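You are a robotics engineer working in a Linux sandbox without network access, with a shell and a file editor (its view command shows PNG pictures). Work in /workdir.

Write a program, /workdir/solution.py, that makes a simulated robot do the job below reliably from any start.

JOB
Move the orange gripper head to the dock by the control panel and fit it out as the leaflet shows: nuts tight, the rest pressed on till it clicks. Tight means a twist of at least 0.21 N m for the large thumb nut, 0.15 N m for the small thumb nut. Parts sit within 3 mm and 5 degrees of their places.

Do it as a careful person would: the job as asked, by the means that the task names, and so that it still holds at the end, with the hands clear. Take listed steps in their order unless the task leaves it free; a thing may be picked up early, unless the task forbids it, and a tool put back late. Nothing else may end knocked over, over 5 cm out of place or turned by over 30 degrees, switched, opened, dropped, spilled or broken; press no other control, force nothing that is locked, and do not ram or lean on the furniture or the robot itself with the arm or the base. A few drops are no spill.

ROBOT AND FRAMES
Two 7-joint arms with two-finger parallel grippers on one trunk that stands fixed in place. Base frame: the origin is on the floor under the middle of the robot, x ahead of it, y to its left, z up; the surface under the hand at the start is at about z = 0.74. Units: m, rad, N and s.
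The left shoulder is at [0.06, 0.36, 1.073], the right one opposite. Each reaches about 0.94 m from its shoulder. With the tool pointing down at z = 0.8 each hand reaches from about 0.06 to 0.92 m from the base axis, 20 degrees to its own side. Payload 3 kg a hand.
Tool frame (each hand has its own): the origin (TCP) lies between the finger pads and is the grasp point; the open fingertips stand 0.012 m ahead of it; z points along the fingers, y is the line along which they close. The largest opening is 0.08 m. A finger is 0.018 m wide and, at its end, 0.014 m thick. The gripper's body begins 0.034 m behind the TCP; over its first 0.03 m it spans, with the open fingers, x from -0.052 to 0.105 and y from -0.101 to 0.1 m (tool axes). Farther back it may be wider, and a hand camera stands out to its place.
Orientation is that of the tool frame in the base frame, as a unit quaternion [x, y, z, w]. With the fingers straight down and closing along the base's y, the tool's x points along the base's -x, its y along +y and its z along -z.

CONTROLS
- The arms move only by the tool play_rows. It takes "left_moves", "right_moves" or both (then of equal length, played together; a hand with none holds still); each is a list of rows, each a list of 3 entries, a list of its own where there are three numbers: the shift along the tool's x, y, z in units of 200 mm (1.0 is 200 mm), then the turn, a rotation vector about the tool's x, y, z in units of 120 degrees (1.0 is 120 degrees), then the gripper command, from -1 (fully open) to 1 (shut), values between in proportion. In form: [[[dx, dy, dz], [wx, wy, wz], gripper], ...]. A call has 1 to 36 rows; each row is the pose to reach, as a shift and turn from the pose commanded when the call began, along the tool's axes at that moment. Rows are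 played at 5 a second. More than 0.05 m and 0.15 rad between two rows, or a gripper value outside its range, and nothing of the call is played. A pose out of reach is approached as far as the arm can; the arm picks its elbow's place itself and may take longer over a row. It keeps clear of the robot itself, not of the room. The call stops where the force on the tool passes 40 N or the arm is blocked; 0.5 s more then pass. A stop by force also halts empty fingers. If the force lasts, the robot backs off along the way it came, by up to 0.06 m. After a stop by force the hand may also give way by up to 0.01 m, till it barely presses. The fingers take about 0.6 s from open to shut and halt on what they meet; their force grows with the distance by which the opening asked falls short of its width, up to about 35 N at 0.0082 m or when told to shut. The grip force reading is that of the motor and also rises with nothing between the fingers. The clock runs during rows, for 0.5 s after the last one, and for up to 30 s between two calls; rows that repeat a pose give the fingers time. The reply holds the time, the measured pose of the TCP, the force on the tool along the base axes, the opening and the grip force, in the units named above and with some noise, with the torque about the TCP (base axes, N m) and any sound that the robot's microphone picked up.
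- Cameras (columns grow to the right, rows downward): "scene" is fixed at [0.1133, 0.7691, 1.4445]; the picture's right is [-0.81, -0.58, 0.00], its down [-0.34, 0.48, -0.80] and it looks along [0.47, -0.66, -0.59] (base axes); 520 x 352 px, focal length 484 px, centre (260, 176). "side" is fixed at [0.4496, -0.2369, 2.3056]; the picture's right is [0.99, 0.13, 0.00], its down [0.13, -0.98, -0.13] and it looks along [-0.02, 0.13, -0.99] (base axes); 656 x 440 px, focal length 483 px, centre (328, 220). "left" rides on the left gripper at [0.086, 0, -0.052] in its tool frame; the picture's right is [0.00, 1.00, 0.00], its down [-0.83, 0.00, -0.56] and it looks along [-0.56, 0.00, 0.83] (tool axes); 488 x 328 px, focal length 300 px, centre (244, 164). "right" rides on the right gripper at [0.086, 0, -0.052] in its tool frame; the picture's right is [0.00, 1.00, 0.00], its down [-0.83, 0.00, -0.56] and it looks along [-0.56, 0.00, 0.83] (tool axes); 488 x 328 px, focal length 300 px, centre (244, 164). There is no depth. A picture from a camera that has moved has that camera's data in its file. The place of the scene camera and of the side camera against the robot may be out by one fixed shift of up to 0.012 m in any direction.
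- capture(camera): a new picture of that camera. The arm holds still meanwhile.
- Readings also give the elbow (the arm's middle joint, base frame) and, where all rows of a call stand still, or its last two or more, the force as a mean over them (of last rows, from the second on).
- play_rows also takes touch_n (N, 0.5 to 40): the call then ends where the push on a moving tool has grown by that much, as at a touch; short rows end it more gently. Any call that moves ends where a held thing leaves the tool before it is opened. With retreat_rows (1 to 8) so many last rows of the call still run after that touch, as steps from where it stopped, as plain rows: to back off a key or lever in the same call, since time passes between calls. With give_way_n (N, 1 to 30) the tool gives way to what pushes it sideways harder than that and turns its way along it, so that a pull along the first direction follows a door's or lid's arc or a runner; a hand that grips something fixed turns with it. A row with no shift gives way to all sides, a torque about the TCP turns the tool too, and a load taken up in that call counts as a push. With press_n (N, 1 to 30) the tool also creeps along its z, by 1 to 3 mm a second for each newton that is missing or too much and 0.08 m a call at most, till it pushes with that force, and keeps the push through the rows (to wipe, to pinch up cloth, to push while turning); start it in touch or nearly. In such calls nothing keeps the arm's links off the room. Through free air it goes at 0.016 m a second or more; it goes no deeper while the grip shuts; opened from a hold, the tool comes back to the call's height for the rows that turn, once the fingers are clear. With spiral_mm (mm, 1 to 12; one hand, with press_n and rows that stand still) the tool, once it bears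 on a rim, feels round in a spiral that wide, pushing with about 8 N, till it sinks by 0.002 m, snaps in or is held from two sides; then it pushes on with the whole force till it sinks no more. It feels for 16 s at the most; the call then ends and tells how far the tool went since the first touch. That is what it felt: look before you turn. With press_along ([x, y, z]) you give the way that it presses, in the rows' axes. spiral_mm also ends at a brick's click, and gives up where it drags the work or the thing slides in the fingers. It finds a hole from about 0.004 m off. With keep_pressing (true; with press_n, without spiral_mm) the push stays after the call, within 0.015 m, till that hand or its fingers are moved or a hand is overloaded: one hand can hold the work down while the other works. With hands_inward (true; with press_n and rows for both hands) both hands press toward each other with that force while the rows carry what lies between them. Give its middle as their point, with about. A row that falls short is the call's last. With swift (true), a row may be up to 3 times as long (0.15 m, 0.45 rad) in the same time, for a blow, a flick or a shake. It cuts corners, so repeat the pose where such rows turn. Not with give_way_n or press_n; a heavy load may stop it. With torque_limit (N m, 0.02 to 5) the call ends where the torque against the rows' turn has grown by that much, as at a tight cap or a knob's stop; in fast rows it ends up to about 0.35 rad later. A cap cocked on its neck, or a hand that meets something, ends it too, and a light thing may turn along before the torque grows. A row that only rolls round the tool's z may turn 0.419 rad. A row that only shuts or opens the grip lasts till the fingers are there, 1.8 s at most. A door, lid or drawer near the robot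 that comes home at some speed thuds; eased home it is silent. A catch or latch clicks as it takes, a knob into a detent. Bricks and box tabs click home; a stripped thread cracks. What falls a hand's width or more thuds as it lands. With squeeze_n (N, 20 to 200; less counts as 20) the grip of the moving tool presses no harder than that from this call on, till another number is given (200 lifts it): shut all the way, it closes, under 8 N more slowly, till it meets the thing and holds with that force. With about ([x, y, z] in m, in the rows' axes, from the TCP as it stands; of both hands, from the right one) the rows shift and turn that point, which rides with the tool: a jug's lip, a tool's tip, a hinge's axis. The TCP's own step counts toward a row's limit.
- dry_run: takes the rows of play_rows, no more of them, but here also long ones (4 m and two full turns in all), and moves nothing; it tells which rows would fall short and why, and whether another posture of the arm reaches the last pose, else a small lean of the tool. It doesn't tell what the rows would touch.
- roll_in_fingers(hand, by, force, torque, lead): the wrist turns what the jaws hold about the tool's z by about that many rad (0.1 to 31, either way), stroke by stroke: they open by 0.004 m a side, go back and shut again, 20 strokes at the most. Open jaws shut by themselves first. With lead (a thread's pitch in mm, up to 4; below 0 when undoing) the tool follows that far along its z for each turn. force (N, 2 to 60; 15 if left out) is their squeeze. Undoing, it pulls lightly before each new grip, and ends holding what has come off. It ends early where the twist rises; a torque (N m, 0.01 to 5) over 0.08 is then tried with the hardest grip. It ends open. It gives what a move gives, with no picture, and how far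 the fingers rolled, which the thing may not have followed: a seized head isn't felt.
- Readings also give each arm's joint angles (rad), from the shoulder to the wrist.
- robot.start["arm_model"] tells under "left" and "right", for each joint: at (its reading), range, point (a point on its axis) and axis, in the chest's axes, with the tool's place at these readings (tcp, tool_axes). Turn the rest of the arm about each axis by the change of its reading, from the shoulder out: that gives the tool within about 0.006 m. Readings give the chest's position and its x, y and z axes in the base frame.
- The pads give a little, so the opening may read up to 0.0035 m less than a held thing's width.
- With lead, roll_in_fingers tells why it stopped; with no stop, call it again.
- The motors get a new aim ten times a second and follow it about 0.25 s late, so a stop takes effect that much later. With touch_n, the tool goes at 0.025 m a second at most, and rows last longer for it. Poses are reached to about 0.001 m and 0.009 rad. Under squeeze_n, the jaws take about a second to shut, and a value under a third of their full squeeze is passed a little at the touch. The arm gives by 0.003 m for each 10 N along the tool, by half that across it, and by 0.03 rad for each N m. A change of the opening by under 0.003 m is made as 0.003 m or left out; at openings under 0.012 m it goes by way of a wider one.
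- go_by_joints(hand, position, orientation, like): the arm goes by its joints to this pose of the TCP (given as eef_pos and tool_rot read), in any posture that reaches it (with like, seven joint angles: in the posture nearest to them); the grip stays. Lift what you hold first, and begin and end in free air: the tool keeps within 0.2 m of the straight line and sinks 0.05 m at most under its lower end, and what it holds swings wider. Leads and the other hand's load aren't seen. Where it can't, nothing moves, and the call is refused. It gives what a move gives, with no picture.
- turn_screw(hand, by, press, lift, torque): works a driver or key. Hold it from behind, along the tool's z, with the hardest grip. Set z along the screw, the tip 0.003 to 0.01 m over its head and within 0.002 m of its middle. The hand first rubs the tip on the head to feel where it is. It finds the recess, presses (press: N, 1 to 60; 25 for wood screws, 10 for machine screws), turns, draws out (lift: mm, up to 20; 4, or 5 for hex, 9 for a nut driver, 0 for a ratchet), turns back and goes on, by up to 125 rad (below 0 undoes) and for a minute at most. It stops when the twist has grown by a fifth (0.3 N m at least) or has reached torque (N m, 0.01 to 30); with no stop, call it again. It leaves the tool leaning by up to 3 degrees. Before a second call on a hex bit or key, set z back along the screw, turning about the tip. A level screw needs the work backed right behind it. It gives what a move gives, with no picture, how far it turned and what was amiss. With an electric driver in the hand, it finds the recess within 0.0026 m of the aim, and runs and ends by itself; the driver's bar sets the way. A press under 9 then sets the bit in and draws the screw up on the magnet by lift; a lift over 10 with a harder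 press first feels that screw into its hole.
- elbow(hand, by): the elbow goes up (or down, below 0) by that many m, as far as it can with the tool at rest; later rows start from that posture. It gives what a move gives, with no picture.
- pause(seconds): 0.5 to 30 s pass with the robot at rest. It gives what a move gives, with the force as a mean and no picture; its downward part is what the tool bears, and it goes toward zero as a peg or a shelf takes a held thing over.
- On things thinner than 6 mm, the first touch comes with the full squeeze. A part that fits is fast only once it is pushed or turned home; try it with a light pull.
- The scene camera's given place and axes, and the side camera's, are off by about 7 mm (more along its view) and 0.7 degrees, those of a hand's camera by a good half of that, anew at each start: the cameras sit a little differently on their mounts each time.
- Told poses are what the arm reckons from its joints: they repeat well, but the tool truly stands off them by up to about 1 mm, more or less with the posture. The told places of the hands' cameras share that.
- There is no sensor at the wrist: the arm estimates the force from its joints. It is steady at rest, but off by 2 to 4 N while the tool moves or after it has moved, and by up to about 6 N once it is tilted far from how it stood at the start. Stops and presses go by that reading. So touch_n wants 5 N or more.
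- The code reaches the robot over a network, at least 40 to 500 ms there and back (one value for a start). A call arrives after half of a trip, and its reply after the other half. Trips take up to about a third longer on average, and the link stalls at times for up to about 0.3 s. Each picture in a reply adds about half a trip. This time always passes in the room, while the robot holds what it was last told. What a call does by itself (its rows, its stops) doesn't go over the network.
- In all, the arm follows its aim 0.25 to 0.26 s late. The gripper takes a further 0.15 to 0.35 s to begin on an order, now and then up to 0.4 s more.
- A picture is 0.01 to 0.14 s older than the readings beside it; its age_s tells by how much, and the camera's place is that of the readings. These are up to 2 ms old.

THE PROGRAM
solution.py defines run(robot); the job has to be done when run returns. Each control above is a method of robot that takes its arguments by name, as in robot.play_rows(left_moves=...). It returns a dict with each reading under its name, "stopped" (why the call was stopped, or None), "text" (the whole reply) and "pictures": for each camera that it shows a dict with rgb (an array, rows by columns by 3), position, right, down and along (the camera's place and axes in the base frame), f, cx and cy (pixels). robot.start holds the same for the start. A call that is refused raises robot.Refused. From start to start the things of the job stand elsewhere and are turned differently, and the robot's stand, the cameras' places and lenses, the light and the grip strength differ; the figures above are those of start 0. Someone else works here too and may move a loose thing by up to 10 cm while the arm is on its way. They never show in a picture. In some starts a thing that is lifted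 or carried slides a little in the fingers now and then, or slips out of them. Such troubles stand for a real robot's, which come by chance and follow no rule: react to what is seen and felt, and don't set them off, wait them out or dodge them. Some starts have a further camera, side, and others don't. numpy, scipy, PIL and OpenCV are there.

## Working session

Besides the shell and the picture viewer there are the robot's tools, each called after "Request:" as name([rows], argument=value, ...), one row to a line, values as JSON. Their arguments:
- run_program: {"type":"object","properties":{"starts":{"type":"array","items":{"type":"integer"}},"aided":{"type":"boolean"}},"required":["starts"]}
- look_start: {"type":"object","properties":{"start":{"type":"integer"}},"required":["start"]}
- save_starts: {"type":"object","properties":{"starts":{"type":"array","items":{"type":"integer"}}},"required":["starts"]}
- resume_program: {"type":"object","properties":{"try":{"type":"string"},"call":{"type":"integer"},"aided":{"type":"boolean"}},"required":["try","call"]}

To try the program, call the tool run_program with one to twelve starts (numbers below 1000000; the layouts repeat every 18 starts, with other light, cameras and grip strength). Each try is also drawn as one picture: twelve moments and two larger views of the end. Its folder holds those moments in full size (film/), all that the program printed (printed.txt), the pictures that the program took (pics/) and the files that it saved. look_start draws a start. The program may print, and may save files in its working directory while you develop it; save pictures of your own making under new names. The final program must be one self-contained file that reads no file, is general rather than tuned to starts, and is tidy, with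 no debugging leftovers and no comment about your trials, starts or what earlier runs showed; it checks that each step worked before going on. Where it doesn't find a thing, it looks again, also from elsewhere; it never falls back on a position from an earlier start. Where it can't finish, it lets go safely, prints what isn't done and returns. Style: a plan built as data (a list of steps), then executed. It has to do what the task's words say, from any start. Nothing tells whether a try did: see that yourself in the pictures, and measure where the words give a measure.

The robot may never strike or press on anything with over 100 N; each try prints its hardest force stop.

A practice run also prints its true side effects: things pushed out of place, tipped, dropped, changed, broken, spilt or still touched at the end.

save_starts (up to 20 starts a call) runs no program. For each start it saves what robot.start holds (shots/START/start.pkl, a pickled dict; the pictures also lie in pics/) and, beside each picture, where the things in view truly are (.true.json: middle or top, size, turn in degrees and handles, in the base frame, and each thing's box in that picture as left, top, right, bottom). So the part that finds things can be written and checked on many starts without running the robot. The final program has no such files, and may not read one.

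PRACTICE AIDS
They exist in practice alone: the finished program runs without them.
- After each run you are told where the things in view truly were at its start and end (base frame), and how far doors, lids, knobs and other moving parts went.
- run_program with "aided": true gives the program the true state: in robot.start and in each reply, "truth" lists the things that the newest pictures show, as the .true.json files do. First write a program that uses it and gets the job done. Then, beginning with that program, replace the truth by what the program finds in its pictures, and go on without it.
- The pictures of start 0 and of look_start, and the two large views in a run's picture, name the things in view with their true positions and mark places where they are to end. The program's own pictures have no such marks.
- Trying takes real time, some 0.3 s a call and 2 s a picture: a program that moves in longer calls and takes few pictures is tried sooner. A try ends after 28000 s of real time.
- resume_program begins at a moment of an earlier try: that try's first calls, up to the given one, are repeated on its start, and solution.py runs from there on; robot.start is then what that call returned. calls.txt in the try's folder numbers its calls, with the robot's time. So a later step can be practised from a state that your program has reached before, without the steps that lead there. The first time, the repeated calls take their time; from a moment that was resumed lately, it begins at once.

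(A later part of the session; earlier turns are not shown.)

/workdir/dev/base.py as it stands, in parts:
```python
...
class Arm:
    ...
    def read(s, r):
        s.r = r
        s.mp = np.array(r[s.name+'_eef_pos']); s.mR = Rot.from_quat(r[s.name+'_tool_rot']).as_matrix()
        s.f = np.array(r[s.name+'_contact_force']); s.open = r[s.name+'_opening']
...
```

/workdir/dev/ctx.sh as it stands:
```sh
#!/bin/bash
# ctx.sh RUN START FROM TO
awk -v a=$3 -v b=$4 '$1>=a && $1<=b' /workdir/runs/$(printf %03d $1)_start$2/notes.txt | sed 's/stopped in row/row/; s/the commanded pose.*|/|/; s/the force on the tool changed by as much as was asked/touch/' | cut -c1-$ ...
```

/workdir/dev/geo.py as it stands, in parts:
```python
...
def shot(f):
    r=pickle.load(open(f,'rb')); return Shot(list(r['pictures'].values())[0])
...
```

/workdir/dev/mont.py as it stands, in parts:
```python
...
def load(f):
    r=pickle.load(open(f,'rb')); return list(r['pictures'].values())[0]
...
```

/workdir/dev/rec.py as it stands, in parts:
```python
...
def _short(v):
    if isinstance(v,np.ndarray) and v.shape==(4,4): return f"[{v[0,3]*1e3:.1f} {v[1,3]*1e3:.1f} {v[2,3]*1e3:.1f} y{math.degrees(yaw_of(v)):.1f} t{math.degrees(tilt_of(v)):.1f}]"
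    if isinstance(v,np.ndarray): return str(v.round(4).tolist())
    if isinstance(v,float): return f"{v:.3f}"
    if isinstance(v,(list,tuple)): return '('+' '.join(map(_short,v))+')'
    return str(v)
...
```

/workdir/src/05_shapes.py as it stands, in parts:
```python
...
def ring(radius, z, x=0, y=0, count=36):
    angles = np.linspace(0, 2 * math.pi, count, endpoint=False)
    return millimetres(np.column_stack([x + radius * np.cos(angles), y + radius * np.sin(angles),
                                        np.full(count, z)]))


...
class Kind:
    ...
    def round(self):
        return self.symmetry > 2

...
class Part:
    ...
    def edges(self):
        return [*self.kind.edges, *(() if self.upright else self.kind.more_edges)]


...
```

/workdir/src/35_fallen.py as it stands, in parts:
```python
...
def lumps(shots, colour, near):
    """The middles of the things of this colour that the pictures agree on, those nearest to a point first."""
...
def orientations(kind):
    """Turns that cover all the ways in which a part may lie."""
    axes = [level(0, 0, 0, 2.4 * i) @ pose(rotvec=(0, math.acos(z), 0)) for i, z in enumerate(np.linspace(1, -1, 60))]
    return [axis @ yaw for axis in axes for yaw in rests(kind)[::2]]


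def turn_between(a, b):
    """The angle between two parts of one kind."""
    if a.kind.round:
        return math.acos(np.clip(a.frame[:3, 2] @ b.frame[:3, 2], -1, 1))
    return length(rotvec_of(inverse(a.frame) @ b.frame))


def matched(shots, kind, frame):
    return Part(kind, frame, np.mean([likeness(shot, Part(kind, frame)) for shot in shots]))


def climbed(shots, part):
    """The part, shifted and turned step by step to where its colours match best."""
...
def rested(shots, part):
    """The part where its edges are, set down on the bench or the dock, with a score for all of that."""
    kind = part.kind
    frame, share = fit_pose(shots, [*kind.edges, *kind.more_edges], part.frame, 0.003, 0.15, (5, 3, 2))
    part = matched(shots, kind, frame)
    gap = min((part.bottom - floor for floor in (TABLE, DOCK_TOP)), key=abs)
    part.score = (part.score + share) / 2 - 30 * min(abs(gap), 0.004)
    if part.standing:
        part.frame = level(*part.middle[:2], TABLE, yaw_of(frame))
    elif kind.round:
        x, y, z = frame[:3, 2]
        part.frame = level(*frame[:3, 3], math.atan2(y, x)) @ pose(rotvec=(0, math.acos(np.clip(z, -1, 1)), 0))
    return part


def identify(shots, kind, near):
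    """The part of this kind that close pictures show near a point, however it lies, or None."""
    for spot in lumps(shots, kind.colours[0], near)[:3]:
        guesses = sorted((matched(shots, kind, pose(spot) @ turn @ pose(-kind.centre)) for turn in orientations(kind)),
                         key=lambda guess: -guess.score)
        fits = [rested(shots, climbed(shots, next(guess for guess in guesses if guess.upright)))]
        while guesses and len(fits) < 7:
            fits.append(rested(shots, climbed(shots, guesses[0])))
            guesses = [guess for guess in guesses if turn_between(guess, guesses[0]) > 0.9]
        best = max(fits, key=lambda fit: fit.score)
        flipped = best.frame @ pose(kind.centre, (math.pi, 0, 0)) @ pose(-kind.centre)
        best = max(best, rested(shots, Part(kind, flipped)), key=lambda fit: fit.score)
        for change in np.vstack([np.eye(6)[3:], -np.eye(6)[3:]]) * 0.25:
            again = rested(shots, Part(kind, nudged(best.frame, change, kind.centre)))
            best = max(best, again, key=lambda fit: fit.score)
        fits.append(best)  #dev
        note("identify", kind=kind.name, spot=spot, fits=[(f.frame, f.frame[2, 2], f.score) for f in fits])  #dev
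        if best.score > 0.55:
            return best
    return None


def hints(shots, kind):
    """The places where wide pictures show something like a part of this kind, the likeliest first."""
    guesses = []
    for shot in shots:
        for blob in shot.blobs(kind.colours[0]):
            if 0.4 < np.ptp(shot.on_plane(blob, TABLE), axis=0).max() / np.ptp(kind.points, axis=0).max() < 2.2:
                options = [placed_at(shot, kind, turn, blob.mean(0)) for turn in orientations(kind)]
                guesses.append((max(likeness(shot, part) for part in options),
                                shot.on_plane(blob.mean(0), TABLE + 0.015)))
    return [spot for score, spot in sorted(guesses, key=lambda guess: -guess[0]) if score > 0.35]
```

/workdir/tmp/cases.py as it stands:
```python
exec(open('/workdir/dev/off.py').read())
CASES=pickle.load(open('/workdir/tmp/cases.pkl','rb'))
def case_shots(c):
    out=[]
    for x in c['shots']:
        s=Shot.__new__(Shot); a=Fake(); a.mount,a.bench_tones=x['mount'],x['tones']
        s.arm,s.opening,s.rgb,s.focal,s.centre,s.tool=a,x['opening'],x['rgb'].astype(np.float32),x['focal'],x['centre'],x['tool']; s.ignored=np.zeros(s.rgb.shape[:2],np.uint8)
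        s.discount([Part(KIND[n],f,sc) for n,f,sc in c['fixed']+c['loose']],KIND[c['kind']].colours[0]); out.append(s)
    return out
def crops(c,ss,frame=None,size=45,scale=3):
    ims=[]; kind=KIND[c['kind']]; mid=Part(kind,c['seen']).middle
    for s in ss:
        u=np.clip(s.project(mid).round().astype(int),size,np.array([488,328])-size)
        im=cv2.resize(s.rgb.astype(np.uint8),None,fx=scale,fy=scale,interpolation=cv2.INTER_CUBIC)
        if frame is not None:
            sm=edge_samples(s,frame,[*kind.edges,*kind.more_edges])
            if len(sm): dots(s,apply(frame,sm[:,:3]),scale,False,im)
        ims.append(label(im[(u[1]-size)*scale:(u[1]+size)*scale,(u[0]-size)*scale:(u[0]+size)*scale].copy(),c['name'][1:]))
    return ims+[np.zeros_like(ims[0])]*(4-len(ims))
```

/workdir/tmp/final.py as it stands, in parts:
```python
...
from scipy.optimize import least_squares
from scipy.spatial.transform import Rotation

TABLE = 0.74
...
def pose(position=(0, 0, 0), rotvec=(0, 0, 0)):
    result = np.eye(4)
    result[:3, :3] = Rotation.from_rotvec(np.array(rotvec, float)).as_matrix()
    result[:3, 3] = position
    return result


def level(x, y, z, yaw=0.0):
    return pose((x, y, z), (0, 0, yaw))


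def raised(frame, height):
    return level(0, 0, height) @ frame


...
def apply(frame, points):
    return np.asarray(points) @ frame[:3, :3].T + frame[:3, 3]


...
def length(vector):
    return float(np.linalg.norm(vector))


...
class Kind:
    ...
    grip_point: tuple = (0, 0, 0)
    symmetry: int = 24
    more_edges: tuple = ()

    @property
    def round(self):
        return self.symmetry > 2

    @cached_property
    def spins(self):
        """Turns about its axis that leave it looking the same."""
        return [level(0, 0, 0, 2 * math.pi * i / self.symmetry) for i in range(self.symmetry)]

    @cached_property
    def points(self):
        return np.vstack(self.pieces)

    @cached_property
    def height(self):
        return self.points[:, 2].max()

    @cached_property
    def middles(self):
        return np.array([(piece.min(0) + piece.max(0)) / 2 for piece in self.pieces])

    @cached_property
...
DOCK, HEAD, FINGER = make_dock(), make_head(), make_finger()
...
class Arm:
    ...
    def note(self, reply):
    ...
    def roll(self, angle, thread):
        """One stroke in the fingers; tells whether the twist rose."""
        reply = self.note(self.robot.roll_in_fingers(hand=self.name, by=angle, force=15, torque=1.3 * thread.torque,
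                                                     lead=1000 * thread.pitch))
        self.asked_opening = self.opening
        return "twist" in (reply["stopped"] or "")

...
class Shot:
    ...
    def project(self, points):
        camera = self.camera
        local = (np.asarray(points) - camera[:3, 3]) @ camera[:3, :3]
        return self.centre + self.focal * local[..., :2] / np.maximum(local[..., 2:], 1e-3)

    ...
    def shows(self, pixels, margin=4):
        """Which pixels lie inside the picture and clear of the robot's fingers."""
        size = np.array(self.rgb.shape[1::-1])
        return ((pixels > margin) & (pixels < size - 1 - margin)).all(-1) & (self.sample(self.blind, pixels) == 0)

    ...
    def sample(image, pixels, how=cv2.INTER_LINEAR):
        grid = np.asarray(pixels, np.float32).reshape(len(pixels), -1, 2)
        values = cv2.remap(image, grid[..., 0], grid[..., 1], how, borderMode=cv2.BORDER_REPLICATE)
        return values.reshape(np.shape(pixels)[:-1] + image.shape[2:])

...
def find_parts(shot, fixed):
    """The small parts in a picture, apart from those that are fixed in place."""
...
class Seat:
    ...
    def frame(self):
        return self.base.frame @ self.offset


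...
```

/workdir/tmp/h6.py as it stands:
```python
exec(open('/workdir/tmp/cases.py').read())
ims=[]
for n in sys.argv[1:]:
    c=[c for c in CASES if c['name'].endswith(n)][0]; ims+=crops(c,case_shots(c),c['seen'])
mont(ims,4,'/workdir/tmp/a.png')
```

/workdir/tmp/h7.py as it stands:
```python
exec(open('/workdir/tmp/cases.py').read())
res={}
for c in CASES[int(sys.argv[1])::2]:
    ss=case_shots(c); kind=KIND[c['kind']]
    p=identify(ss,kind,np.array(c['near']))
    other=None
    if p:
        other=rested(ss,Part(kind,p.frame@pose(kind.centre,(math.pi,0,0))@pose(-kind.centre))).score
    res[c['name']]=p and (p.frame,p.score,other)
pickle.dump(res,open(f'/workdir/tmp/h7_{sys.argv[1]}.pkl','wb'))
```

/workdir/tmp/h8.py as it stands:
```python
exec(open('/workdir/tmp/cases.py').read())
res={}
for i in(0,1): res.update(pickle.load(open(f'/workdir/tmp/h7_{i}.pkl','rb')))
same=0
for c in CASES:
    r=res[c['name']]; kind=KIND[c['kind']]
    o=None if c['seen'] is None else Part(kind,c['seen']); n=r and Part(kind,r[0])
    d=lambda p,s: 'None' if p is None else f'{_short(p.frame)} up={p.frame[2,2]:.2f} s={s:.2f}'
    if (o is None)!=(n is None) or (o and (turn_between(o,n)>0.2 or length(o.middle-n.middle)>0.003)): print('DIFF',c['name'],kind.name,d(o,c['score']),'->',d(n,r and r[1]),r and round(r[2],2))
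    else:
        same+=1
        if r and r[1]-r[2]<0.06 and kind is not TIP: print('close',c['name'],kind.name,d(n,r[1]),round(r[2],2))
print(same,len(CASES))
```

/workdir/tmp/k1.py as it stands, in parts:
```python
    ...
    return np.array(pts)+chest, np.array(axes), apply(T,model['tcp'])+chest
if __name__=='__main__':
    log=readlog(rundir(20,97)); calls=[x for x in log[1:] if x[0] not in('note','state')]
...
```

```bash
cd /workdir; python3 tmp/h6.py 102:404 206:361 73:303 73:283 76:448; W=330 dev/ctx.sh 20 102 392 432; W=600 dev/ctx.sh 22 206 361 361
```

```text
404 t=853 identify: kind=gripper finger spot=[0.5494, -0.2639, 0.7535] fits=(([559.1 -269.8 753.9 y133.8 t15.3] -0.965 0.455) ([555.1 -272.8 750.2 y-49.5 t26.1] 0.898 0.258) ([552.4 -267.5 759.8 y129.4 t21.1] -0.933 0.420) ([563.5 -253.2 743.4 y-62.1 t73.1] -0.291 0.335) ([561.7 -248.5 739.0 y35.4 t48.7] 0.660 0.336) ([551.7 -26
404 t=853 examined: kind=gripper finger near=[0.4538, -0.3115, 0.755] seen=[554.2 -269.9 753.2 y129.4 t0.3] up=-1.000 score=0.620
414 t=876 identify: kind=gripper finger spot=[0.5488, -0.2636, 0.7532] fits=(([553.0 -269.8 753.3 y129.4 t0.4] -1.000 0.661) ([553.0 -269.9 740.0 y-50.5 t0.0] 1.000 0.815) ([550.5 -260.2 757.5 y-100.3 t1.9] -0.999 0.286) ([539.2 -263.9 757.4 y19.0 t21.4] -0.931 0.293) ([553.0 -269.9 740.0 y-50.5 t0.0] 1.000 0.815) ([542.3 -268.8
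414 t=876 again: kind=gripper finger seen=[553.0 -269.9 740.0 y-50.5 t0.0] up=1.000 score=0.817
414 t=876 move: kind=gripper finger arm=right cost=0.696 at=[553.0 -269.9 740.0 y-50.5 t0.0] to=[580.2 -14.4 820.8 y90.0 t0.0]
418 t=890 hover: kind=gripper finger was=[553.0 -269.9 740.0 y-50.5 t0.0] seen=(([552.7 -269.7 740.0 y-50.5 t0.0] 0.871))
421 t=896 close: kind=gripper finger was=[552.7 -269.7 740.0 y-50.5 t0.0] seen=[553.2 -270.3 740.0 y-50.5 t0.0] share=0.860
425 t=900 gripped: kind=gripper finger held=[5.2 -0.1 14.5 y-0.4 t0.1] opening=0.022
427 t=906 in hand: kind=gripper finger change=[-0.0002, -0.0005, 0.0] share=0.918 held=[5.2 -0.1 14.5 y-0.4 t0.1] seen=[579.4 -14.8 854.7 y89.8 t1.0]
427 t=906 base: kind=orange gripper head was=[580.2 -58.4 759.8 y90.0 t0.0] seen=[580.2 -59.8 759.4 y90.0 t0.0] share=0.778
    429 play_rows: row 8 (right hand): touch; | 
429 t=910 lowered: kind=gripper finger tool=[580.4 -10.1 834.7 y89.7 t1.0] at=[580.5 -9.7 835.9 y89.8 t1.0] seat=[580.2 -15.8 820.4 y90.0 t0.0]
430 t=927 pressed: z=0.820 at=[579.8 -15.8 821.4 y90.6 t0.5] heard=
361 t=778 identify: kind=gripper finger spot=[0.7803, -0.2233, 0.7542] fits=(([772.5 -231.7 757.5 y44.9 t56.2] -0.556 0.244) ([785.8 -236.3 743.5 y-69.0 t28.3] 0.881 0.306) ([790.8 -231.5 756.8 y106.5 t31.3] -0.854 0.308) ([788.5 -224.4 754.4 y-85.5 t65.0] -0.422 0.247) ([774.7 -224.7 741.9 y-173.5 t15.0] 0.966 0.354) ([787.2 -222.6 741.6 y78.8 t35.9] 0.810 0.213) ([773.7 -226.5 740.0 y-174.3 t0.0] 1.000 0.657))
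361 t=778 examined: kind=gripper finger near=[0.7517, -0.1354, 0.755] seen=[773.7 -226.5 740.0 y-174.3 t0.0] up=1.000 score=0.657
```

View /workdir/tmp/a.png

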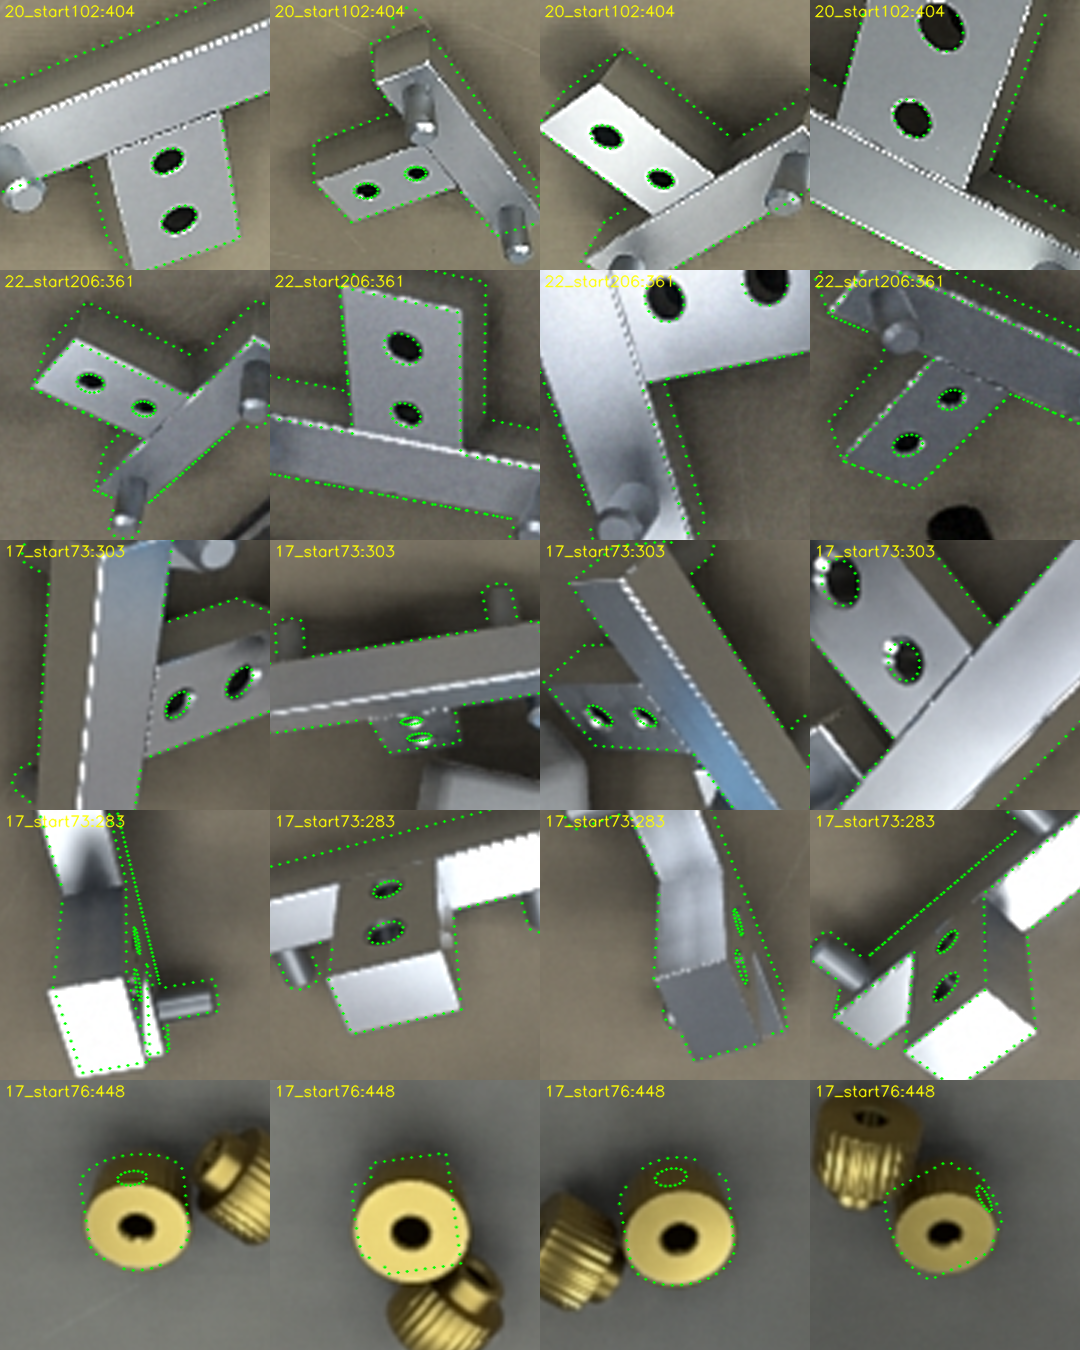

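```bash
cd /workdir; python3 - <<'E'
p='src/35_fallen.py'; s=open(p).read()
def rep(a,b):
    global s
    assert s.count(a)==1,a
    s=s.replace(a,b)
rep("    part.score = (part.score + share) / 2 - 30 * min(abs(gap), 0.004)\n",
    "    part.score = (part.score + share) / 2 - 30 * max(min(abs(gap), 0.004), TABLE - part.bottom)\n")
a=s.index('def identify'); b=s.index('def hints')
s=s[:a]+'''def polished(shots, part):
    """The best of the fits that begin with the part turned end for end or tipped a little."""
    centre, flip = part.kind.centre, (math.pi, 0, 0)
    for turn in (flip, *np.eye(3) / 4, *np.eye(3) / -4, flip):
        again = rested(shots, Part(part.kind, part.frame @ pose(centre, turn) @ pose(-centre)))
        part = max(part, again, key=lambda fit: fit.score)
    return part


def identify(shots, kind, near):
    """The part of this kind that close pictures show near a point, however it lies, or None."""
    standing = [rested(shots, part) for shot in shots for part in find_parts(shot, []) if part.kind is kind]
    for spot in lumps(shots, kind.colours[0], near)[:3]:
        guesses = sorted((matched(shots, kind, pose(spot) @ turn @ pose(-kind.centre)) for turn in orientations(kind)),
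                         key=lambda guess: -guess.score)
        starts = [next(guess for guess in guesses if guess.upright)]
        while guesses and len(starts) < 7:
            starts.append(guesses[0])
            guesses = [guess for guess in guesses if turn_between(guess, guesses[0]) > 0.9]
        fits = [rested(shots, climbed(shots, start)) for start in starts]
        fits += [fit for fit in standing if length(fit.middle - spot) < 0.025]
        best = polished(shots, max(fits, key=lambda fit: fit.score))
        note("identify", kind=kind.name, spot=spot, fits=[(f.frame, f.frame[2, 2], f.score) for f in fits + [best]])  #dev
        if best.score > 0.55:
            return best
    return max((fit for fit in standing if fit.score > 0.6), key=lambda fit: fit.score, default=None)


'''+s[b:]
open(p,'w').write(s)
E
cp tmp/h7_0.pkl tmp/h7a_0.pkl; cp tmp/h7_1.pkl tmp/h7a_1.pkl; time (python3 tmp/h7.py 0 & python3 tmp/h7.py 1; wait); python3 tmp/h8.py
```

```text
close 017_start73:283 gripper finger [579.4 -215.6 764.2 y-145.8 t89.4] up=-0.01 s=0.66 0.61
DIFF 017_start73:303 gripper finger [678.9 -154.3 760.4 y-148.8 t20.6] up=-0.94 s=0.67 -> None None
close 017_start73:312 gripper finger [675.2 -157.3 755.2 y31.3 t36.1] up=0.81 s=0.56 0.54
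DIFF 017_start73:501 small thumb nut [482.5 99.1 771.7 y0.7 t85.5] up=-0.08 s=0.55 -> None None
DIFF 017_start76:434 small thumb nut [510.9 -141.9 749.3 y-9.5 t88.2] up=-0.03 s=0.74 -> [504.8 -159.9 740.0 y-2.3 t0.0] up=1.00 s=0.86 0.69
DIFF 017_start76:448 small thumb nut [509.5 -169.1 751.4 y124.2 t86.1] up=-0.07 s=0.68 -> [498.6 -152.0 751.1 y-58.1 t87.9] up=-0.04 s=0.66 0.64
DIFF 017_start76:464 small thumb nut [495.0 -161.8 751.5 y13.9 t86.4] up=-0.06 s=0.68 -> [505.0 -160.3 740.0 y-14.8 t0.0] up=1.00 s=0.82 0.64
DIFF 017_start78:62 gripper finger None -> [550.6 -174.8 740.0 y23.5 t0.0] up=1.00 s=0.70 0.23
DIFF 017_start78:540 blue air coupling [313.3 -181.2 747.6 y-26.6 t88.7] up=0.02 s=0.77 -> [310.5 -179.8 747.6 y-26.1 t88.5] up=0.03 s=0.86 0.44
DIFF 017_start78:597 yellow part pusher None -> [394.9 188.4 748.3 y77.8 t77.8] up=0.21 s=0.57 0.36
DIFF 020_start102:404 gripper finger [554.2 -269.9 753.2 y129.4 t0.3] up=-1.00 s=0.62 -> [554.1 -269.9 740.0 y-50.6 t0.0] up=1.00 s=0.70 0.3
DIFF 022_start218:208 large thumb nut [554.9 -276.4 764.5 y-24.0 t3.9] up=-1.00 s=0.70 -> [555.8 -276.8 740.0 y20.8 t0.0] up=1.00 s=0.87 0.69
131 141
real	6m0.271s
user	10m59.842s
sys	0m0.761s
```

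```bash
cd /workdir; cat > tmp/h9.py <<'E'
exec(open('/workdir/tmp/cases.py').read())
res={}
for i in(0,1): res.update(pickle.load(open(f'/workdir/tmp/h7_{i}.pkl','rb')))
import collections
print(collections.Counter(c['kind'] for c in CASES))
for c in CASES:
    r=res[c['name']]
    if c['kind']=='gripper finger' or r is None: print(c['name'],c['kind'],len(c['shots']),np.round(c['near'],3),r and (_short(r[0]),round(r[0][2,2],2),round(r[1],2)))
E
python3 tmp/h9.py; grep -c "left the tool" runs/0{19,20,21,22}_*/notes.txt | grep -v ":0"; for f in runs/0{15,16,17,18,19,20,21,22}_*/notes.txt; do grep -B3 "left the tool" $f | grep -o "gripped: kind=[a-z ]* held" ; done | sort | uniq -c
```

```text
Counter({'gripper finger': 37, 'small thumb nut': 30, 'black finger tip': 26, 'blue air coupling': 25, 'yellow part pusher': 13, 'large thumb nut': 10})
017_start72:251 gripper finger 4 [ 0.564 -0.458  0.755] ('[553.0 -480.0 740.0 y58.7 t0.0]', np.float64(1.0), np.float64(0.85))
017_start72:292 large thumb nut 4 [ 0.367 -0.332  0.755] None
017_start72:517 small thumb nut 4 [ 0.469 -0.115  0.755] None
017_start73:227 gripper finger 4 [ 0.667 -0.268  0.755] None
017_start73:241 gripper finger 4 [ 0.9   -0.46   0.755] None
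017_start73:250 gripper finger 4 [ 0.658 -0.388  0.755] None
017_start73:259 gripper finger 4 [ 0.607 -0.392  0.755] ('[641.1 -393.0 764.5 y-111.0 t89.6]', np.float64(-0.01), np.float64(0.62))
017_start73:283 gripper finger 4 [ 0.59  -0.209  0.755] ('[579.4 -215.6 764.2 y-145.8 t89.4]', np.float64(-0.01), np.float64(0.66))
017_start73:303 gripper finger 4 [ 0.591 -0.207  0.755] None
017_start73:312 gripper finger 4 [ 0.675 -0.157  0.747] ('[675.2 -157.3 755.2 y31.3 t36.1]', np.float64(0.81), np.float64(0.56))
017_start73:325 gripper finger 4 [ 0.632 -0.102  0.755] ('[633.4 -101.8 740.0 y-162.9 t0.0]', np.float64(1.0), np.float64(0.74))
017_start73:417 yellow part pusher 4 [0.429 0.215 0.755] None
017_start73:501 small thumb nut 4 [0.472 0.095 0.755] None
017_start76:107 small thumb nut 4 [ 0.422 -0.069  0.755] None
017_start76:252 gripper finger 4 [ 0.588 -0.27   0.755] ('[576.7 -293.6 740.0 y30.3 t0.0]', np.float64(1.0), np.float64(0.73))
017_start76:489 gripper finger 4 [ 0.498 -0.02   0.755] ('[486.2 12.1 758.7 y112.7 t0.7]', np.float64(1.0), np.float64(0.72))
017_start78:62 gripper finger 4 [ 0.544 -0.078  0.755] ('[550.6 -174.8 740.0 y23.5 t0.0]', np.float64(1.0), np.float64(0.7))
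017_start78:76 gripper finger 4 [ 0.542 -0.176  0.755] ('[550.8 -174.2 740.0 y23.5 t0.0]', np.float64(1.0), np.float64(0.82))
017_start78:170 black finger tip 4 [ 0.57  -0.358  0.755] None
017_start78:203 black finger tip 4 [0.3   0.375 0.755] None
017_start78:238 black finger tip 4 [ 0.581 -0.514  0.755] None
017_start78:256 black finger tip 4 [0.293 0.083 0.755] None
017_start78:278 gripper finger 4 [ 0.55  -0.17   0.755] None
017_start78:293 gripper finger 4 [ 0.294 -0.268  0.755] None
017_start78:304 gripper finger 4 [ 0.294 -0.009  0.755] None
017_start78:313 gripper finger 4 [ 0.438 -0.136  0.755] None
017_start78:322 gripper finger 4 [ 1.002 -0.038  0.755] None
017_start78:341 gripper finger 4 [1.028 0.326 0.755] None
017_start78:350 gripper finger 4 [0.798 0.253 0.755] None
017_start78:359 gripper finger 4 [0.998 0.033 0.755] None
017_start78:376 gripper finger 4 [ 0.826 -0.19   0.755] None
017_start78:387 gripper finger 4 [0.61  0.143 0.755] None
017_start78:404 gripper finger 4 [ 0.569 -0.356  0.755] None
017_start78:413 gripper finger 4 [ 0.466 -0.172  0.755] ('[445.8 -143.6 764.8 y-46.1 t89.7]', np.float64(-0.01), np.float64(0.69))
017_start78:437 gripper finger 4 [0.37  0.25  0.755] ('[370.5 247.2 740.0 y-80.2 t0.0]', np.float64(1.0), np.float64(0.8))
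017_start78:458 large thumb nut 4 [ 0.371 -0.067  0.755] None
017_start78:736 gripper finger 4 [0.442 0.038 0.755] ('[423.1 54.2 753.3 y-8.3 t32.5]', np.float64(0.84), np.float64(0.87))
018_start80:301 gripper finger 4 [ 0.721 -0.352  0.755] ('[668.1 -412.6 740.0 y-129.2 t0.0]', np.float64(1.0), np.float64(0.79))
018_start80:310 gripper finger 4 [ 0.668 -0.413  0.754] ('[668.4 -411.6 740.0 y-129.2 t0.0]', np.float64(1.0), np.float64(0.77))
020_start102:330 gripper finger 4 [ 0.551 -0.269  0.755] ('[582.6 -256.8 764.6 y32.9 t90.0]', np.float64(0.0), np.float64(0.77))
020_start102:355 gripper finger 4 [ 0.45  -0.31   0.755] ('[453.2 -310.0 740.0 y-0.9 t0.0]', np.float64(1.0), np.float64(0.82))
020_start102:378 gripper finger 4 [ 0.453 -0.31   0.755] ('[454.5 -311.1 740.0 y-1.5 t0.0]', np.float64(1.0), np.float64(0.83))
020_start102:404 gripper finger 4 [ 0.454 -0.311  0.755] ('[554.1 -269.9 740.0 y-50.6 t0.0]', np.float64(1.0), np.float64(0.7))
022_start206:361 gripper finger 4 [ 0.752 -0.135  0.755] ('[773.7 -226.5 740.0 y-174.3 t0.0]', np.float64(1.0), np.float64(0.66))
022_start212:366 gripper finger 4 [0.581 0.04  0.755] None
022_start212:385 gripper finger 4 [ 0.637 -0.224  0.755] ('[643.2 -226.6 740.0 y-4.6 t0.0]', np.float64(1.0), np.float64(0.81))
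022_start218:447 gripper finger 4 [ 0.528 -0.134  0.755] ('[530.2 -129.9 740.0 y60.1 t0.0]', np.float64(1.0), np.float64(0.82))
runs/020_start102/notes.txt:3
runs/022_start206/notes.txt:1
runs/022_start207/notes.txt:1
runs/022_start209/notes.txt:1
runs/022_start210/notes.txt:4
runs/022_start218/notes.txt:1
      2 gripped: kind=black finger tip held
      3 gripped: kind=blue air coupling held
      7 gripped: kind=gripper finger held
      5 gripped: kind=large thumb nut held
      2 gripped: kind=orange gripper head held
      6 gripped: kind=small thumb nut held
```

```bash
cd /workdir; cat > tmp/w1.py <<'E'
exec(open('/workdir/tmp/cases.py').read())
from scipy.spatial import ConvexHull
def stable_rests(kind):
    faces=np.unique(ConvexHull(kind.points).equations.round(5),axis=0)
    centre=np.r_[kind.centre,1]
    out=[]
    for face in faces:
        foot=centre-(face@centre)*np.r_[face[:3],0]
        if (faces@foot).max()<1e-5:
            turn=Rotation.align_vectors([(0,0,-1)],[face[:3]])[0].as_rotvec()
            f=pose(rotvec=turn)@pose(-kind.centre); out.append(raised(f,-Part(kind,f).bottom))
    return out
def wire():
    top=FINGER.edges[0].points; bottom=top*(1,1,0)
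    lines=[(a,b) for loop in(top,bottom) for a,b in zip(loop,np.roll(loop,1,0))]+list(zip(top,bottom))
    pts=[np.linspace(a,b,round(length(a-b)/0.003),endpoint=False) for a,b in lines]
    pts+=[ring(r,z,x,count=8) for r,x in[(3,-2),(3.5,14)] for z in(0,14)]+[ring(4,28,-17,y,8) for y in(-30,30)]
    return np.vstack(pts)
WIRE=wire(); RESTS=stable_rests(FINGER)
def edginess(shot):
    grey=np.log(cv2.GaussianBlur(shot.rgb,(0,0),0.8)+10)
    slope=np.linalg.norm(np.dstack(np.gradient(grey,axis=(0,1))),axis=2)
    e=np.minimum(1,slope/CAP)*((shot.blind|shot.ignored)==0)
    return (cv2.GaussianBlur(e,(0,0),SIG)-cv2.GaussianBlur(e,(0,0),7)).astype(np.float32)
CAP,SIG=0.12,1.5
def guesses(shots,kind,near,n=6):
    cell=0.002; steps=cell*np.arange(-85,86)
    grid=np.stack(np.meshgrid(near[0]+steps,near[1]+steps,TABLE+cell*np.arange(42),indexing='ij'),-1)
    vol=0
    for s in shots:
        px=s.project(grid); vol=vol+s.sample(edginess(s),px)*s.shows(px)
    vol=np.ascontiguousarray(np.moveaxis(vol,2,0))
    out=[]
    for rest in RESTS:
        for yaw in np.radians(np.arange(0,360,5)):
            f=level(0,0,0,yaw)@rest
            idx=np.round(apply(f,WIRE)/cell).astype(int)+(25,25,0)
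            sc=sum(vol[z,x:x+121,y:y+121] for x,y,z in idx)
            i,j=np.unravel_index(sc.argmax(),sc.shape)
            out.append(Part(kind,level(near[0]+cell*(i-60),near[1]+cell*(j-60),TABLE)@f,sc.max()/len(WIRE)))
    out.sort(key=lambda p:-p.score); res=[]
    while out and len(res)<n:
        res.append(out[0]); out=[p for p in out if turn_between(p,out[0])>0.4 or length(p.middle-out[0].middle)>0.02]
    return res
if __name__=='__main__':
    if sys.argv[1]=='0':
        for r in RESTS: print(_short(r),r[2,:3].round(2))
    for c in [c for c in CASES if c['kind']=='gripper finger'][int(sys.argv[1])::2]:
        ss=case_shots(c); t=time.time(); g=guesses(ss,FINGER,np.array(c['near'])); t=time.time()-t
        fits=[rested(ss,p) for p in g]; b=int(np.argmax([f.score for f in fits]))
        print(c['name'],f'{t:.1f}s','was',c['seen'] is not None and (_short(c['seen']),round(c['score'],2)),'| rank',b,_short(fits[b].frame),f'up {fits[b].frame[2,2]:.2f} s {fits[b].score:.2f}','ev',[round(float(p.score),2) for p in g[:4]],flush=True)
E
time (python3 tmp/w1.py 0 > tmp/w1a.txt & python3 tmp/w1.py 1 > tmp/w1b.txt; wait); sort tmp/w1a.txt tmp/w1b.txt | sed 's/np.float64//g'
```

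```text
017_start72:251 1.4s was ('[553.0 -479.9 740.0 y58.8 t0.0]', (0.85)) | rank 0 [553.0 -479.9 740.0 y58.8 t0.0] up 1.00 s 0.84 ev [0.53, 0.35, 0.3, 0.29]
017_start73:227 1.4s was False | rank 0 [640.5 -394.6 764.5 y-110.7 t89.9] up -0.00 s 0.59 ev [0.38, 0.32, 0.2, 0.19]
017_start73:241 1.3s was False | rank 5 [894.3 -474.4 764.5 y-104.5 t89.3] up -0.01 s 0.23 ev [0.25, 0.24, 0.24, 0.23]
017_start73:250 1.3s was False | rank 0 [640.3 -393.2 764.5 y-110.8 t89.5] up -0.01 s 0.62 ev [0.35, 0.31, 0.22, 0.22]
017_start73:259 1.3s was ('[641.1 -393.0 764.5 y-111.0 t89.6]', (0.62)) | rank 0 [641.1 -393.0 764.5 y-111.0 t89.6] up -0.01 s 0.63 ev [0.4, 0.37, 0.2, 0.19]
017_start73:283 1.2s was ('[579.4 -215.6 764.2 y-145.8 t89.4]', (0.66)) | rank 0 [579.4 -215.6 764.2 y-145.8 t89.4] up -0.01 s 0.65 ev [0.44, 0.38, 0.24, 0.24]
017_start73:303 1.3s was ('[678.9 -154.3 760.4 y-148.8 t20.6]', (0.67)) | rank 0 [678.9 -154.3 760.4 y-148.7 t20.6] up -0.94 s 0.68 ev [0.36, 0.21, 0.19, 0.19]
017_start73:312 1.3s was ('[675.2 -157.3 755.2 y31.3 t36.1]', (0.56)) | rank 0 [678.0 -154.8 761.7 y-148.6 t19.8] up -0.94 s 0.74 ev [0.52, 0.26, 0.25, 0.24]
017_start73:325 1.3s was ('[633.4 -101.8 740.0 y-162.9 t0.0]', (0.74)) | rank 0 [633.4 -101.8 740.0 y-162.9 t0.0] up 1.00 s 0.74 ev [0.53, 0.29, 0.28, 0.26]
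017_start76:252 1.2s was ('[576.7 -293.6 740.0 y30.3 t0.0]', (0.73)) | rank 0 [576.7 -293.6 740.0 y30.2 t0.0] up 1.00 s 0.72 ev [0.52, 0.3, 0.23, 0.21]
017_start76:489 1.4s was ('[486.2 12.1 758.7 y112.7 t0.7]', (0.72)) | rank 2 [485.0 24.3 764.7 y-161.2 t89.5] up 0.01 s 0.26 ev [0.17, 0.17, 0.16, 0.16]
017_start78:278 1.4s was False | rank 1 [435.9 -133.2 765.0 y133.8 t89.2] up 0.01 s 0.51 ev [0.5, 0.46, 0.28, 0.25]
017_start78:293 1.5s was False | rank 0 [283.2 -218.1 762.8 y0.4 t14.1] up -0.97 s 0.20 ev [0.18, 0.18, 0.18, 0.17]
017_start78:304 1.5s was False | rank 4 [267.9 60.1 763.8 y-95.1 t89.8] up 0.00 s 0.14 ev [0.18, 0.17, 0.17, 0.17]
017_start78:313 1.2s was False | rank 0 [446.4 -143.9 764.9 y-46.3 t89.8] up -0.00 s 0.73 ev [0.47, 0.43, 0.27, 0.25]
017_start78:322 1.2s was False | rank 0 [902.9 -165.1 765.8 y77.5 t84.6] up -0.09 s 0.18 ev [0.14, 0.13, 0.12, 0.11]
017_start78:341 1.6s was False | rank 2 [956.3 286.4 765.2 y2.0 t83.0] up 0.12 s 0.22 ev [0.26, 0.26, 0.23, 0.23]
017_start78:350 1.5s was False | rank 0 [814.6 235.0 767.2 y-99.7 t90.0] up -0.00 s 0.41 ev [0.25, 0.25, 0.25, 0.24]
017_start78:359 1.6s was False | rank 4 [991.1 -59.5 760.8 y-177.9 t22.0] up -0.93 s 0.16 ev [0.18, 0.17, 0.15, 0.14]
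017_start78:376 1.5s was False | rank 2 [768.3 -228.7 740.2 y8.2 t7.9] up 0.99 s 0.28 ev [0.16, 0.16, 0.16, 0.16]
017_start78:387 1.4s was False | rank 3 [618.8 82.1 764.3 y-4.4 t87.8] up 0.04 s 0.10 ev [0.11, 0.11, 0.11, 0.11]
017_start78:404 1.4s was False | rank 2 [560.6 -357.9 740.0 y-37.5 t0.0] up 1.00 s 0.09 ev [0.14, 0.14, 0.13, 0.13]
017_start78:413 1.5s was ('[445.8 -143.6 764.8 y-46.1 t89.7]', (0.69)) | rank 0 [445.8 -143.6 764.8 y-46.1 t89.7] up -0.00 s 0.69 ev [0.59, 0.55, 0.29, 0.29]
017_start78:437 1.6s was ('[370.5 247.2 740.0 y-80.2 t0.0]', (0.8)) | rank 0 [370.5 247.2 740.0 y-80.2 t0.0] up 1.00 s 0.79 ev [0.49, 0.29, 0.28, 0.24]
017_start78:62 1.4s was False | rank 0 [550.6 -174.8 740.0 y23.5 t0.0] up 1.00 s 0.69 ev [0.46, 0.21, 0.21, 0.2]
017_start78:736 1.6s was ('[423.1 54.2 753.3 y-8.3 t32.5]', (0.87)) | rank 0 [422.0 53.5 744.1 y-8.4 t14.2] up 0.97 s 0.55 ev [0.2, 0.18, 0.18, 0.18]
017_start78:76 1.4s was ('[550.8 -174.2 740.0 y23.5 t0.0]', (0.82)) | rank 0 [550.8 -174.2 740.0 y23.5 t0.0] up 1.00 s 0.82 ev [0.63, 0.36, 0.35, 0.34]
018_start80:301 1.6s was ('[668.1 -412.6 740.0 y-129.1 t0.0]', (0.78)) | rank 0 [668.2 -412.5 740.0 y-129.1 t0.0] up 1.00 s 0.77 ev [0.47, 0.29, 0.26, 0.25]
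018_start80:310 1.5s was ('[668.4 -411.6 740.0 y-129.2 t0.0]', (0.77)) | rank 0 [668.4 -411.6 740.0 y-129.2 t0.0] up 1.00 s 0.77 ev [0.5, 0.29, 0.22, 0.22]
020_start102:330 1.5s was ('[582.6 -256.8 764.6 y32.9 t90.0]', (0.76)) | rank 0 [582.6 -256.8 764.6 y33.0 t89.9] up -0.00 s 0.75 ev [0.48, 0.45, 0.28, 0.27]
020_start102:355 1.2s was ('[453.2 -310.0 740.0 y-0.9 t0.0]', (0.82)) | rank 0 [453.2 -310.0 740.0 y-0.9 t0.0] up 1.00 s 0.82 ev [0.6, 0.35, 0.25, 0.23]
020_start102:378 1.3s was ('[454.5 -311.1 740.0 y-1.5 t0.0]', (0.83)) | rank 0 [454.5 -311.1 740.0 y-1.5 t0.0] up 1.00 s 0.82 ev [0.52, 0.31, 0.25, 0.23]
020_start102:404 1.3s was ('[554.2 -269.9 753.2 y129.4 t0.3]', (0.62)) | rank 0 [554.1 -269.9 740.0 y-50.5 t0.0] up 1.00 s 0.69 ev [0.43, 0.26, 0.24, 0.24]
022_start206:361 1.3s was ('[773.7 -226.5 740.0 y-174.3 t0.0]', (0.66)) | rank 0 [773.7 -226.5 740.0 y-174.2 t0.0] up 1.00 s 0.66 ev [0.45, 0.19, 0.18, 0.18]
022_start212:366 1.3s was False | rank 2 [628.8 104.7 765.9 y26.9 t88.8] up -0.02 s 0.12 ev [0.18, 0.18, 0.15, 0.14]
022_start212:385 1.3s was ('[643.2 -226.6 740.0 y-4.6 t0.0]', (0.81)) | rank 0 [643.2 -226.6 740.0 y-4.6 t0.0] up 1.00 s 0.81 ev [0.57, 0.29, 0.28, 0.22]
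022_start218:447 1.2s was ('[530.2 -129.9 740.0 y60.1 t0.0]', (0.82)) | rank 0 [530.2 -129.9 740.0 y60.1 t0.0] up 1.00 s 0.82 ev [0.62, 0.33, 0.32, 0.26]
[-1.5 -7.8 24.3 y50.9 t90.0] [-0.63 -0.78  0.  ]
[-1.5 7.8 24.3 y-50.9 t90.0] [-0.63  0.78  0.  ]
[-6.9 0.0 21.8 y-0.0 t20.2] [-0.35  0.   -0.94]
[-7.0 0.0 25.0 y-0.0 t90.0] [-1.  0.  0.]
[4.8 0.0 0.0 y-0.0 t0.0] [0. 0. 1.]
[7.0 0.0 25.0 y-0.0 t90.0] [1. 0. 0.]
real	0m44.262s
user	1m23.183s
sys	0m2.152s
```

```bash
cd /workdir; python3 - <<'E'
def edit(p,*pairs):
    s=open(p).read()
    for a,b in pairs:
        assert s.count(a)==1,a
        s=s.replace(a,b)
    open(p,'w').write(s)
edit('src/00_head.py',("from scipy.spatial.transform import Rotation\n","from scipy.spatial import ConvexHull\nfrom scipy.spatial.transform import Rotation\n"))
edit('src/20_vision.py',('''    @cached_property
    def masks(self):
''','''    @cached_property
    def edginess(self):
        """High along sharp edges, and about zero on plain and on busy areas."""
        slopes = np.dstack(np.gradient(np.log(cv2.GaussianBlur(self.rgb, (0, 0), 0.8) + 10), axis=(0, 1)))
        edges = np.minimum(1, np.linalg.norm(slopes, axis=2) / 0.12) * ((self.blind | self.ignored) == 0)
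        return cv2.GaussianBlur(edges, (0, 0), 1.5) - cv2.GaussianBlur(edges, (0, 0), 7)

    @cached_property
    def masks(self):
'''))
p='src/35_fallen.py'; s=open(p).read()
a=s.index('def polished'); b=s.index('def hints')
s=s[:a]+'''def polished(shots, guesses):
    """The best fit that comes of the guesses, also after turning it end for end or tipping it a little."""
    best = max((rested(shots, guess) for guess in guesses), key=lambda fit: fit.score)
    centre, flip = best.kind.centre, (math.pi, 0, 0)
    for turn in (flip, *np.eye(3) / 4, *np.eye(3) / -4, flip):
        again = rested(shots, Part(best.kind, best.frame @ pose(centre, turn) @ pose(-centre)))
        best = max(best, again, key=lambda fit: fit.score)
    return best


def distinct(guesses, angle, count):
    """The best of the guesses that are turned from one another by more than the angle."""
    chosen = []
    for guess in sorted(guesses, key=lambda guess: -guess.score):
        if len(chosen) < count and all(turn_between(guess, other) > angle for other in chosen):
            chosen.append(guess)
    return chosen


def guesses_by_colour(shots, kind, spot):
    """The likeliest ways for a part to lie at this spot, and for it to stand there."""
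    guesses = [matched(shots, kind, pose(spot) @ turn @ pose(-kind.centre)) for turn in orientations(kind)]
    upright = [guess for guess in guesses if guess.upright]
    return [climbed(shots, guess) for guess in distinct(guesses, 0.9, 6) + distinct(upright, 0.9, 1)]


def stable_rests(kind):
    """The poses in which a part can lie on a level plane, with its centre over the origin."""
    faces, centre = np.unique(ConvexHull(kind.points).equations.round(5), axis=0), np.r_[kind.centre, 1]
    frames = [pose(rotvec=Rotation.align_vectors([(0, 0, -1)], [face[:3]])[0].as_rotvec()) @ pose(-kind.centre)
              for face in faces if (faces @ (centre - (face @ centre) * np.r_[face[:3], 0])).max() < 1e-5]
    return [raised(frame, -Part(kind, frame).bottom) for frame in frames]


def wire_frame(kind):
    """Points every 3 mm along the part's flat loops, and under them on its foot."""
    points = []
    for loop in (np.vstack([edge.points, edge.points[:1]]) for edge in kind.edges if not edge.solid):
        run = np.r_[0, np.cumsum(np.linalg.norm(np.diff(loop, axis=0), axis=1))]
        points.append(np.column_stack([np.interp(np.arange(0, run[-1], 0.003), run, c) for c in loop.T]))
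    return np.vstack([*points, np.vstack(points) * (1, 1, 0)])


def guesses_by_edges(shots, kind, near):
    """The likeliest ways for an angular part to lie near a point, by the edges that the pictures agree on."""
    cell, far, margin = 0.002, 65, 25
    steps = cell * np.arange(-far - margin, far + margin + 1)
    grid = np.stack(np.meshgrid(near[1] + steps, TABLE + cell * np.arange(42), near[0] + steps), -1)[..., [2, 0, 1]]
    agreed = np.zeros(grid.shape[:3])
    for shot in shots:
        pixels = shot.project(grid)
        agreed += shot.sample(shot.edginess, pixels) * shot.shows(pixels)
    wire, size, guesses = wire_frame(kind), 2 * far + 1, []
    for rest, yaw in itertools.product(stable_rests(kind), np.radians(np.arange(0, 360, 5))):
        frame = level(0, 0, 0, yaw) @ rest
        cells = np.round(apply(frame, wire) / cell).astype(int) + (margin, margin, 0)
        scores = sum(agreed[z, y:y + size, x:x + size] for x, y, z in cells)
        shift = cell * (np.array(np.unravel_index(scores.argmax(), scores.shape)[::-1]) - far)
        guesses.append(Part(kind, level(*near[:2] + shift, TABLE) @ frame, scores.max()))
    return distinct(guesses, 0.4, 6)


def identify(shots, kind, near):
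    """The part of this kind that close pictures show near a point, however it lies, or None."""
    groups = [guesses_by_colour(shots, kind, spot) for spot in lumps(shots, kind.colours[0], near)[:3]]
    if kind.round:
        groups.append([part for shot in shots for part in find_parts(shot, []) if part.kind is kind])
    else:
        groups.append(guesses_by_edges(shots, kind, near))
    fits = [polished(shots, guesses) for guesses in groups if guesses]
    note("identify", kind=kind.name, fits=[(f.frame, f.frame[2, 2], f.score) for f in fits])  #dev
    return max((fit for fit in fits if fit.score > 0.55), key=lambda fit: fit.score, default=None)


'''+s[b:]
open(p,'w').write(s)
E
python3 dev/final.py tmp/final.py; sed -n '/^def lumps/,/return sorted/p' src/35_fallen.py; time (python3 tmp/h7.py 0 & python3 tmp/h7.py 1; wait); python3 tmp/h8.py
```

```text
2009 lines
def lumps(shots, colour, near):
    """The middles of the things of this colour that the pictures agree on, those nearest to a point first."""
    steps = np.arange(-0.12, 0.121, 0.004)
    grid = np.stack(np.meshgrid(near[0] + steps, near[1] + steps, TABLE + np.arange(0.002, 0.11, 0.004)), -1)
    ayes, noes = 0, 0
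    for shot in shots:
        pixels = shot.project(grid)
        coloured = shot.sample(cv2.dilate(shot.masks[colour], disc(2)), pixels, cv2.INTER_NEAREST) > 0
        judged = shot.shows(pixels) & (shot.sample(shot.ignored, pixels, cv2.INTER_NEAREST) == 0)
        ayes, noes = ayes + (judged & coloured), noes + (judged & ~coloured)
    labels, count = ndimage.label((ayes >= 2) & (ayes > 3 * noes))
    cells = [grid[labels == label] for label in range(1, count + 1)]
    return sorted((lump.mean(0) for lump in cells if 40 < len(lump) < 4000), key=lambda spot: length(spot - near))
DIFF 017_start73:227 gripper finger None -> [640.5 -394.6 764.5 y-110.7 t89.9] up=-0.00 s=0.59 0.49
DIFF 017_start73:250 gripper finger None -> [640.3 -393.2 764.5 y-110.8 t89.5] up=-0.01 s=0.62 0.51
close 017_start73:283 gripper finger [579.4 -215.6 764.2 y-145.8 t89.4] up=-0.01 s=0.66 0.61
close 017_start73:303 gripper finger [678.8 -154.2 760.4 y-148.7 t20.5] up=-0.94 s=0.68 0.63
DIFF 017_start73:312 gripper finger [675.2 -157.3 755.2 y31.3 t36.1] up=0.81 s=0.56 -> [673.9 -157.1 748.4 y31.4 t19.4] up=0.94 s=0.76 0.74
DIFF 017_start73:501 small thumb nut [482.5 99.1 771.7 y0.7 t85.5] up=-0.08 s=0.55 -> None None
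DIFF 017_start76:434 small thumb nut [510.9 -141.9 749.3 y-9.5 t88.2] up=-0.03 s=0.74 -> [504.8 -159.9 740.0 y-2.3 t0.0] up=1.00 s=0.86 0.69
DIFF 017_start76:448 small thumb nut [509.5 -169.1 751.4 y124.2 t86.1] up=-0.07 s=0.68 -> [498.6 -152.0 751.1 y-58.1 t87.9] up=-0.04 s=0.66 0.64
DIFF 017_start76:464 small thumb nut [495.0 -161.8 751.5 y13.9 t86.4] up=-0.06 s=0.68 -> [505.0 -160.3 740.0 y-14.8 t0.0] up=1.00 s=0.82 0.64
DIFF 017_start78:62 gripper finger None -> [550.6 -174.8 740.0 y23.5 t0.0] up=1.00 s=0.70 0.23
DIFF 017_start78:313 gripper finger None -> [446.4 -143.9 764.9 y-46.3 t89.8] up=-0.00 s=0.73 0.65
DIFF 017_start78:540 blue air coupling [313.3 -181.2 747.6 y-26.6 t88.7] up=0.02 s=0.77 -> [310.5 -179.8 747.6 y-26.1 t88.5] up=0.03 s=0.86 0.44
DIFF 017_start78:597 yellow part pusher None -> [394.9 188.4 748.3 y77.8 t77.8] up=0.21 s=0.57 0.36
DIFF 020_start102:404 gripper finger [554.2 -269.9 753.2 y129.4 t0.3] up=-1.00 s=0.62 -> [554.1 -269.9 740.0 y-50.6 t0.0] up=1.00 s=0.70 0.3
DIFF 022_start218:208 large thumb nut [554.9 -276.4 764.5 y-24.0 t3.9] up=-1.00 s=0.70 -> [555.8 -276.8 740.0 y20.8 t0.0] up=1.00 s=0.87 0.69
128 141
real	7m48.504s
user	15m0.892s
sys	0m5.648s
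```

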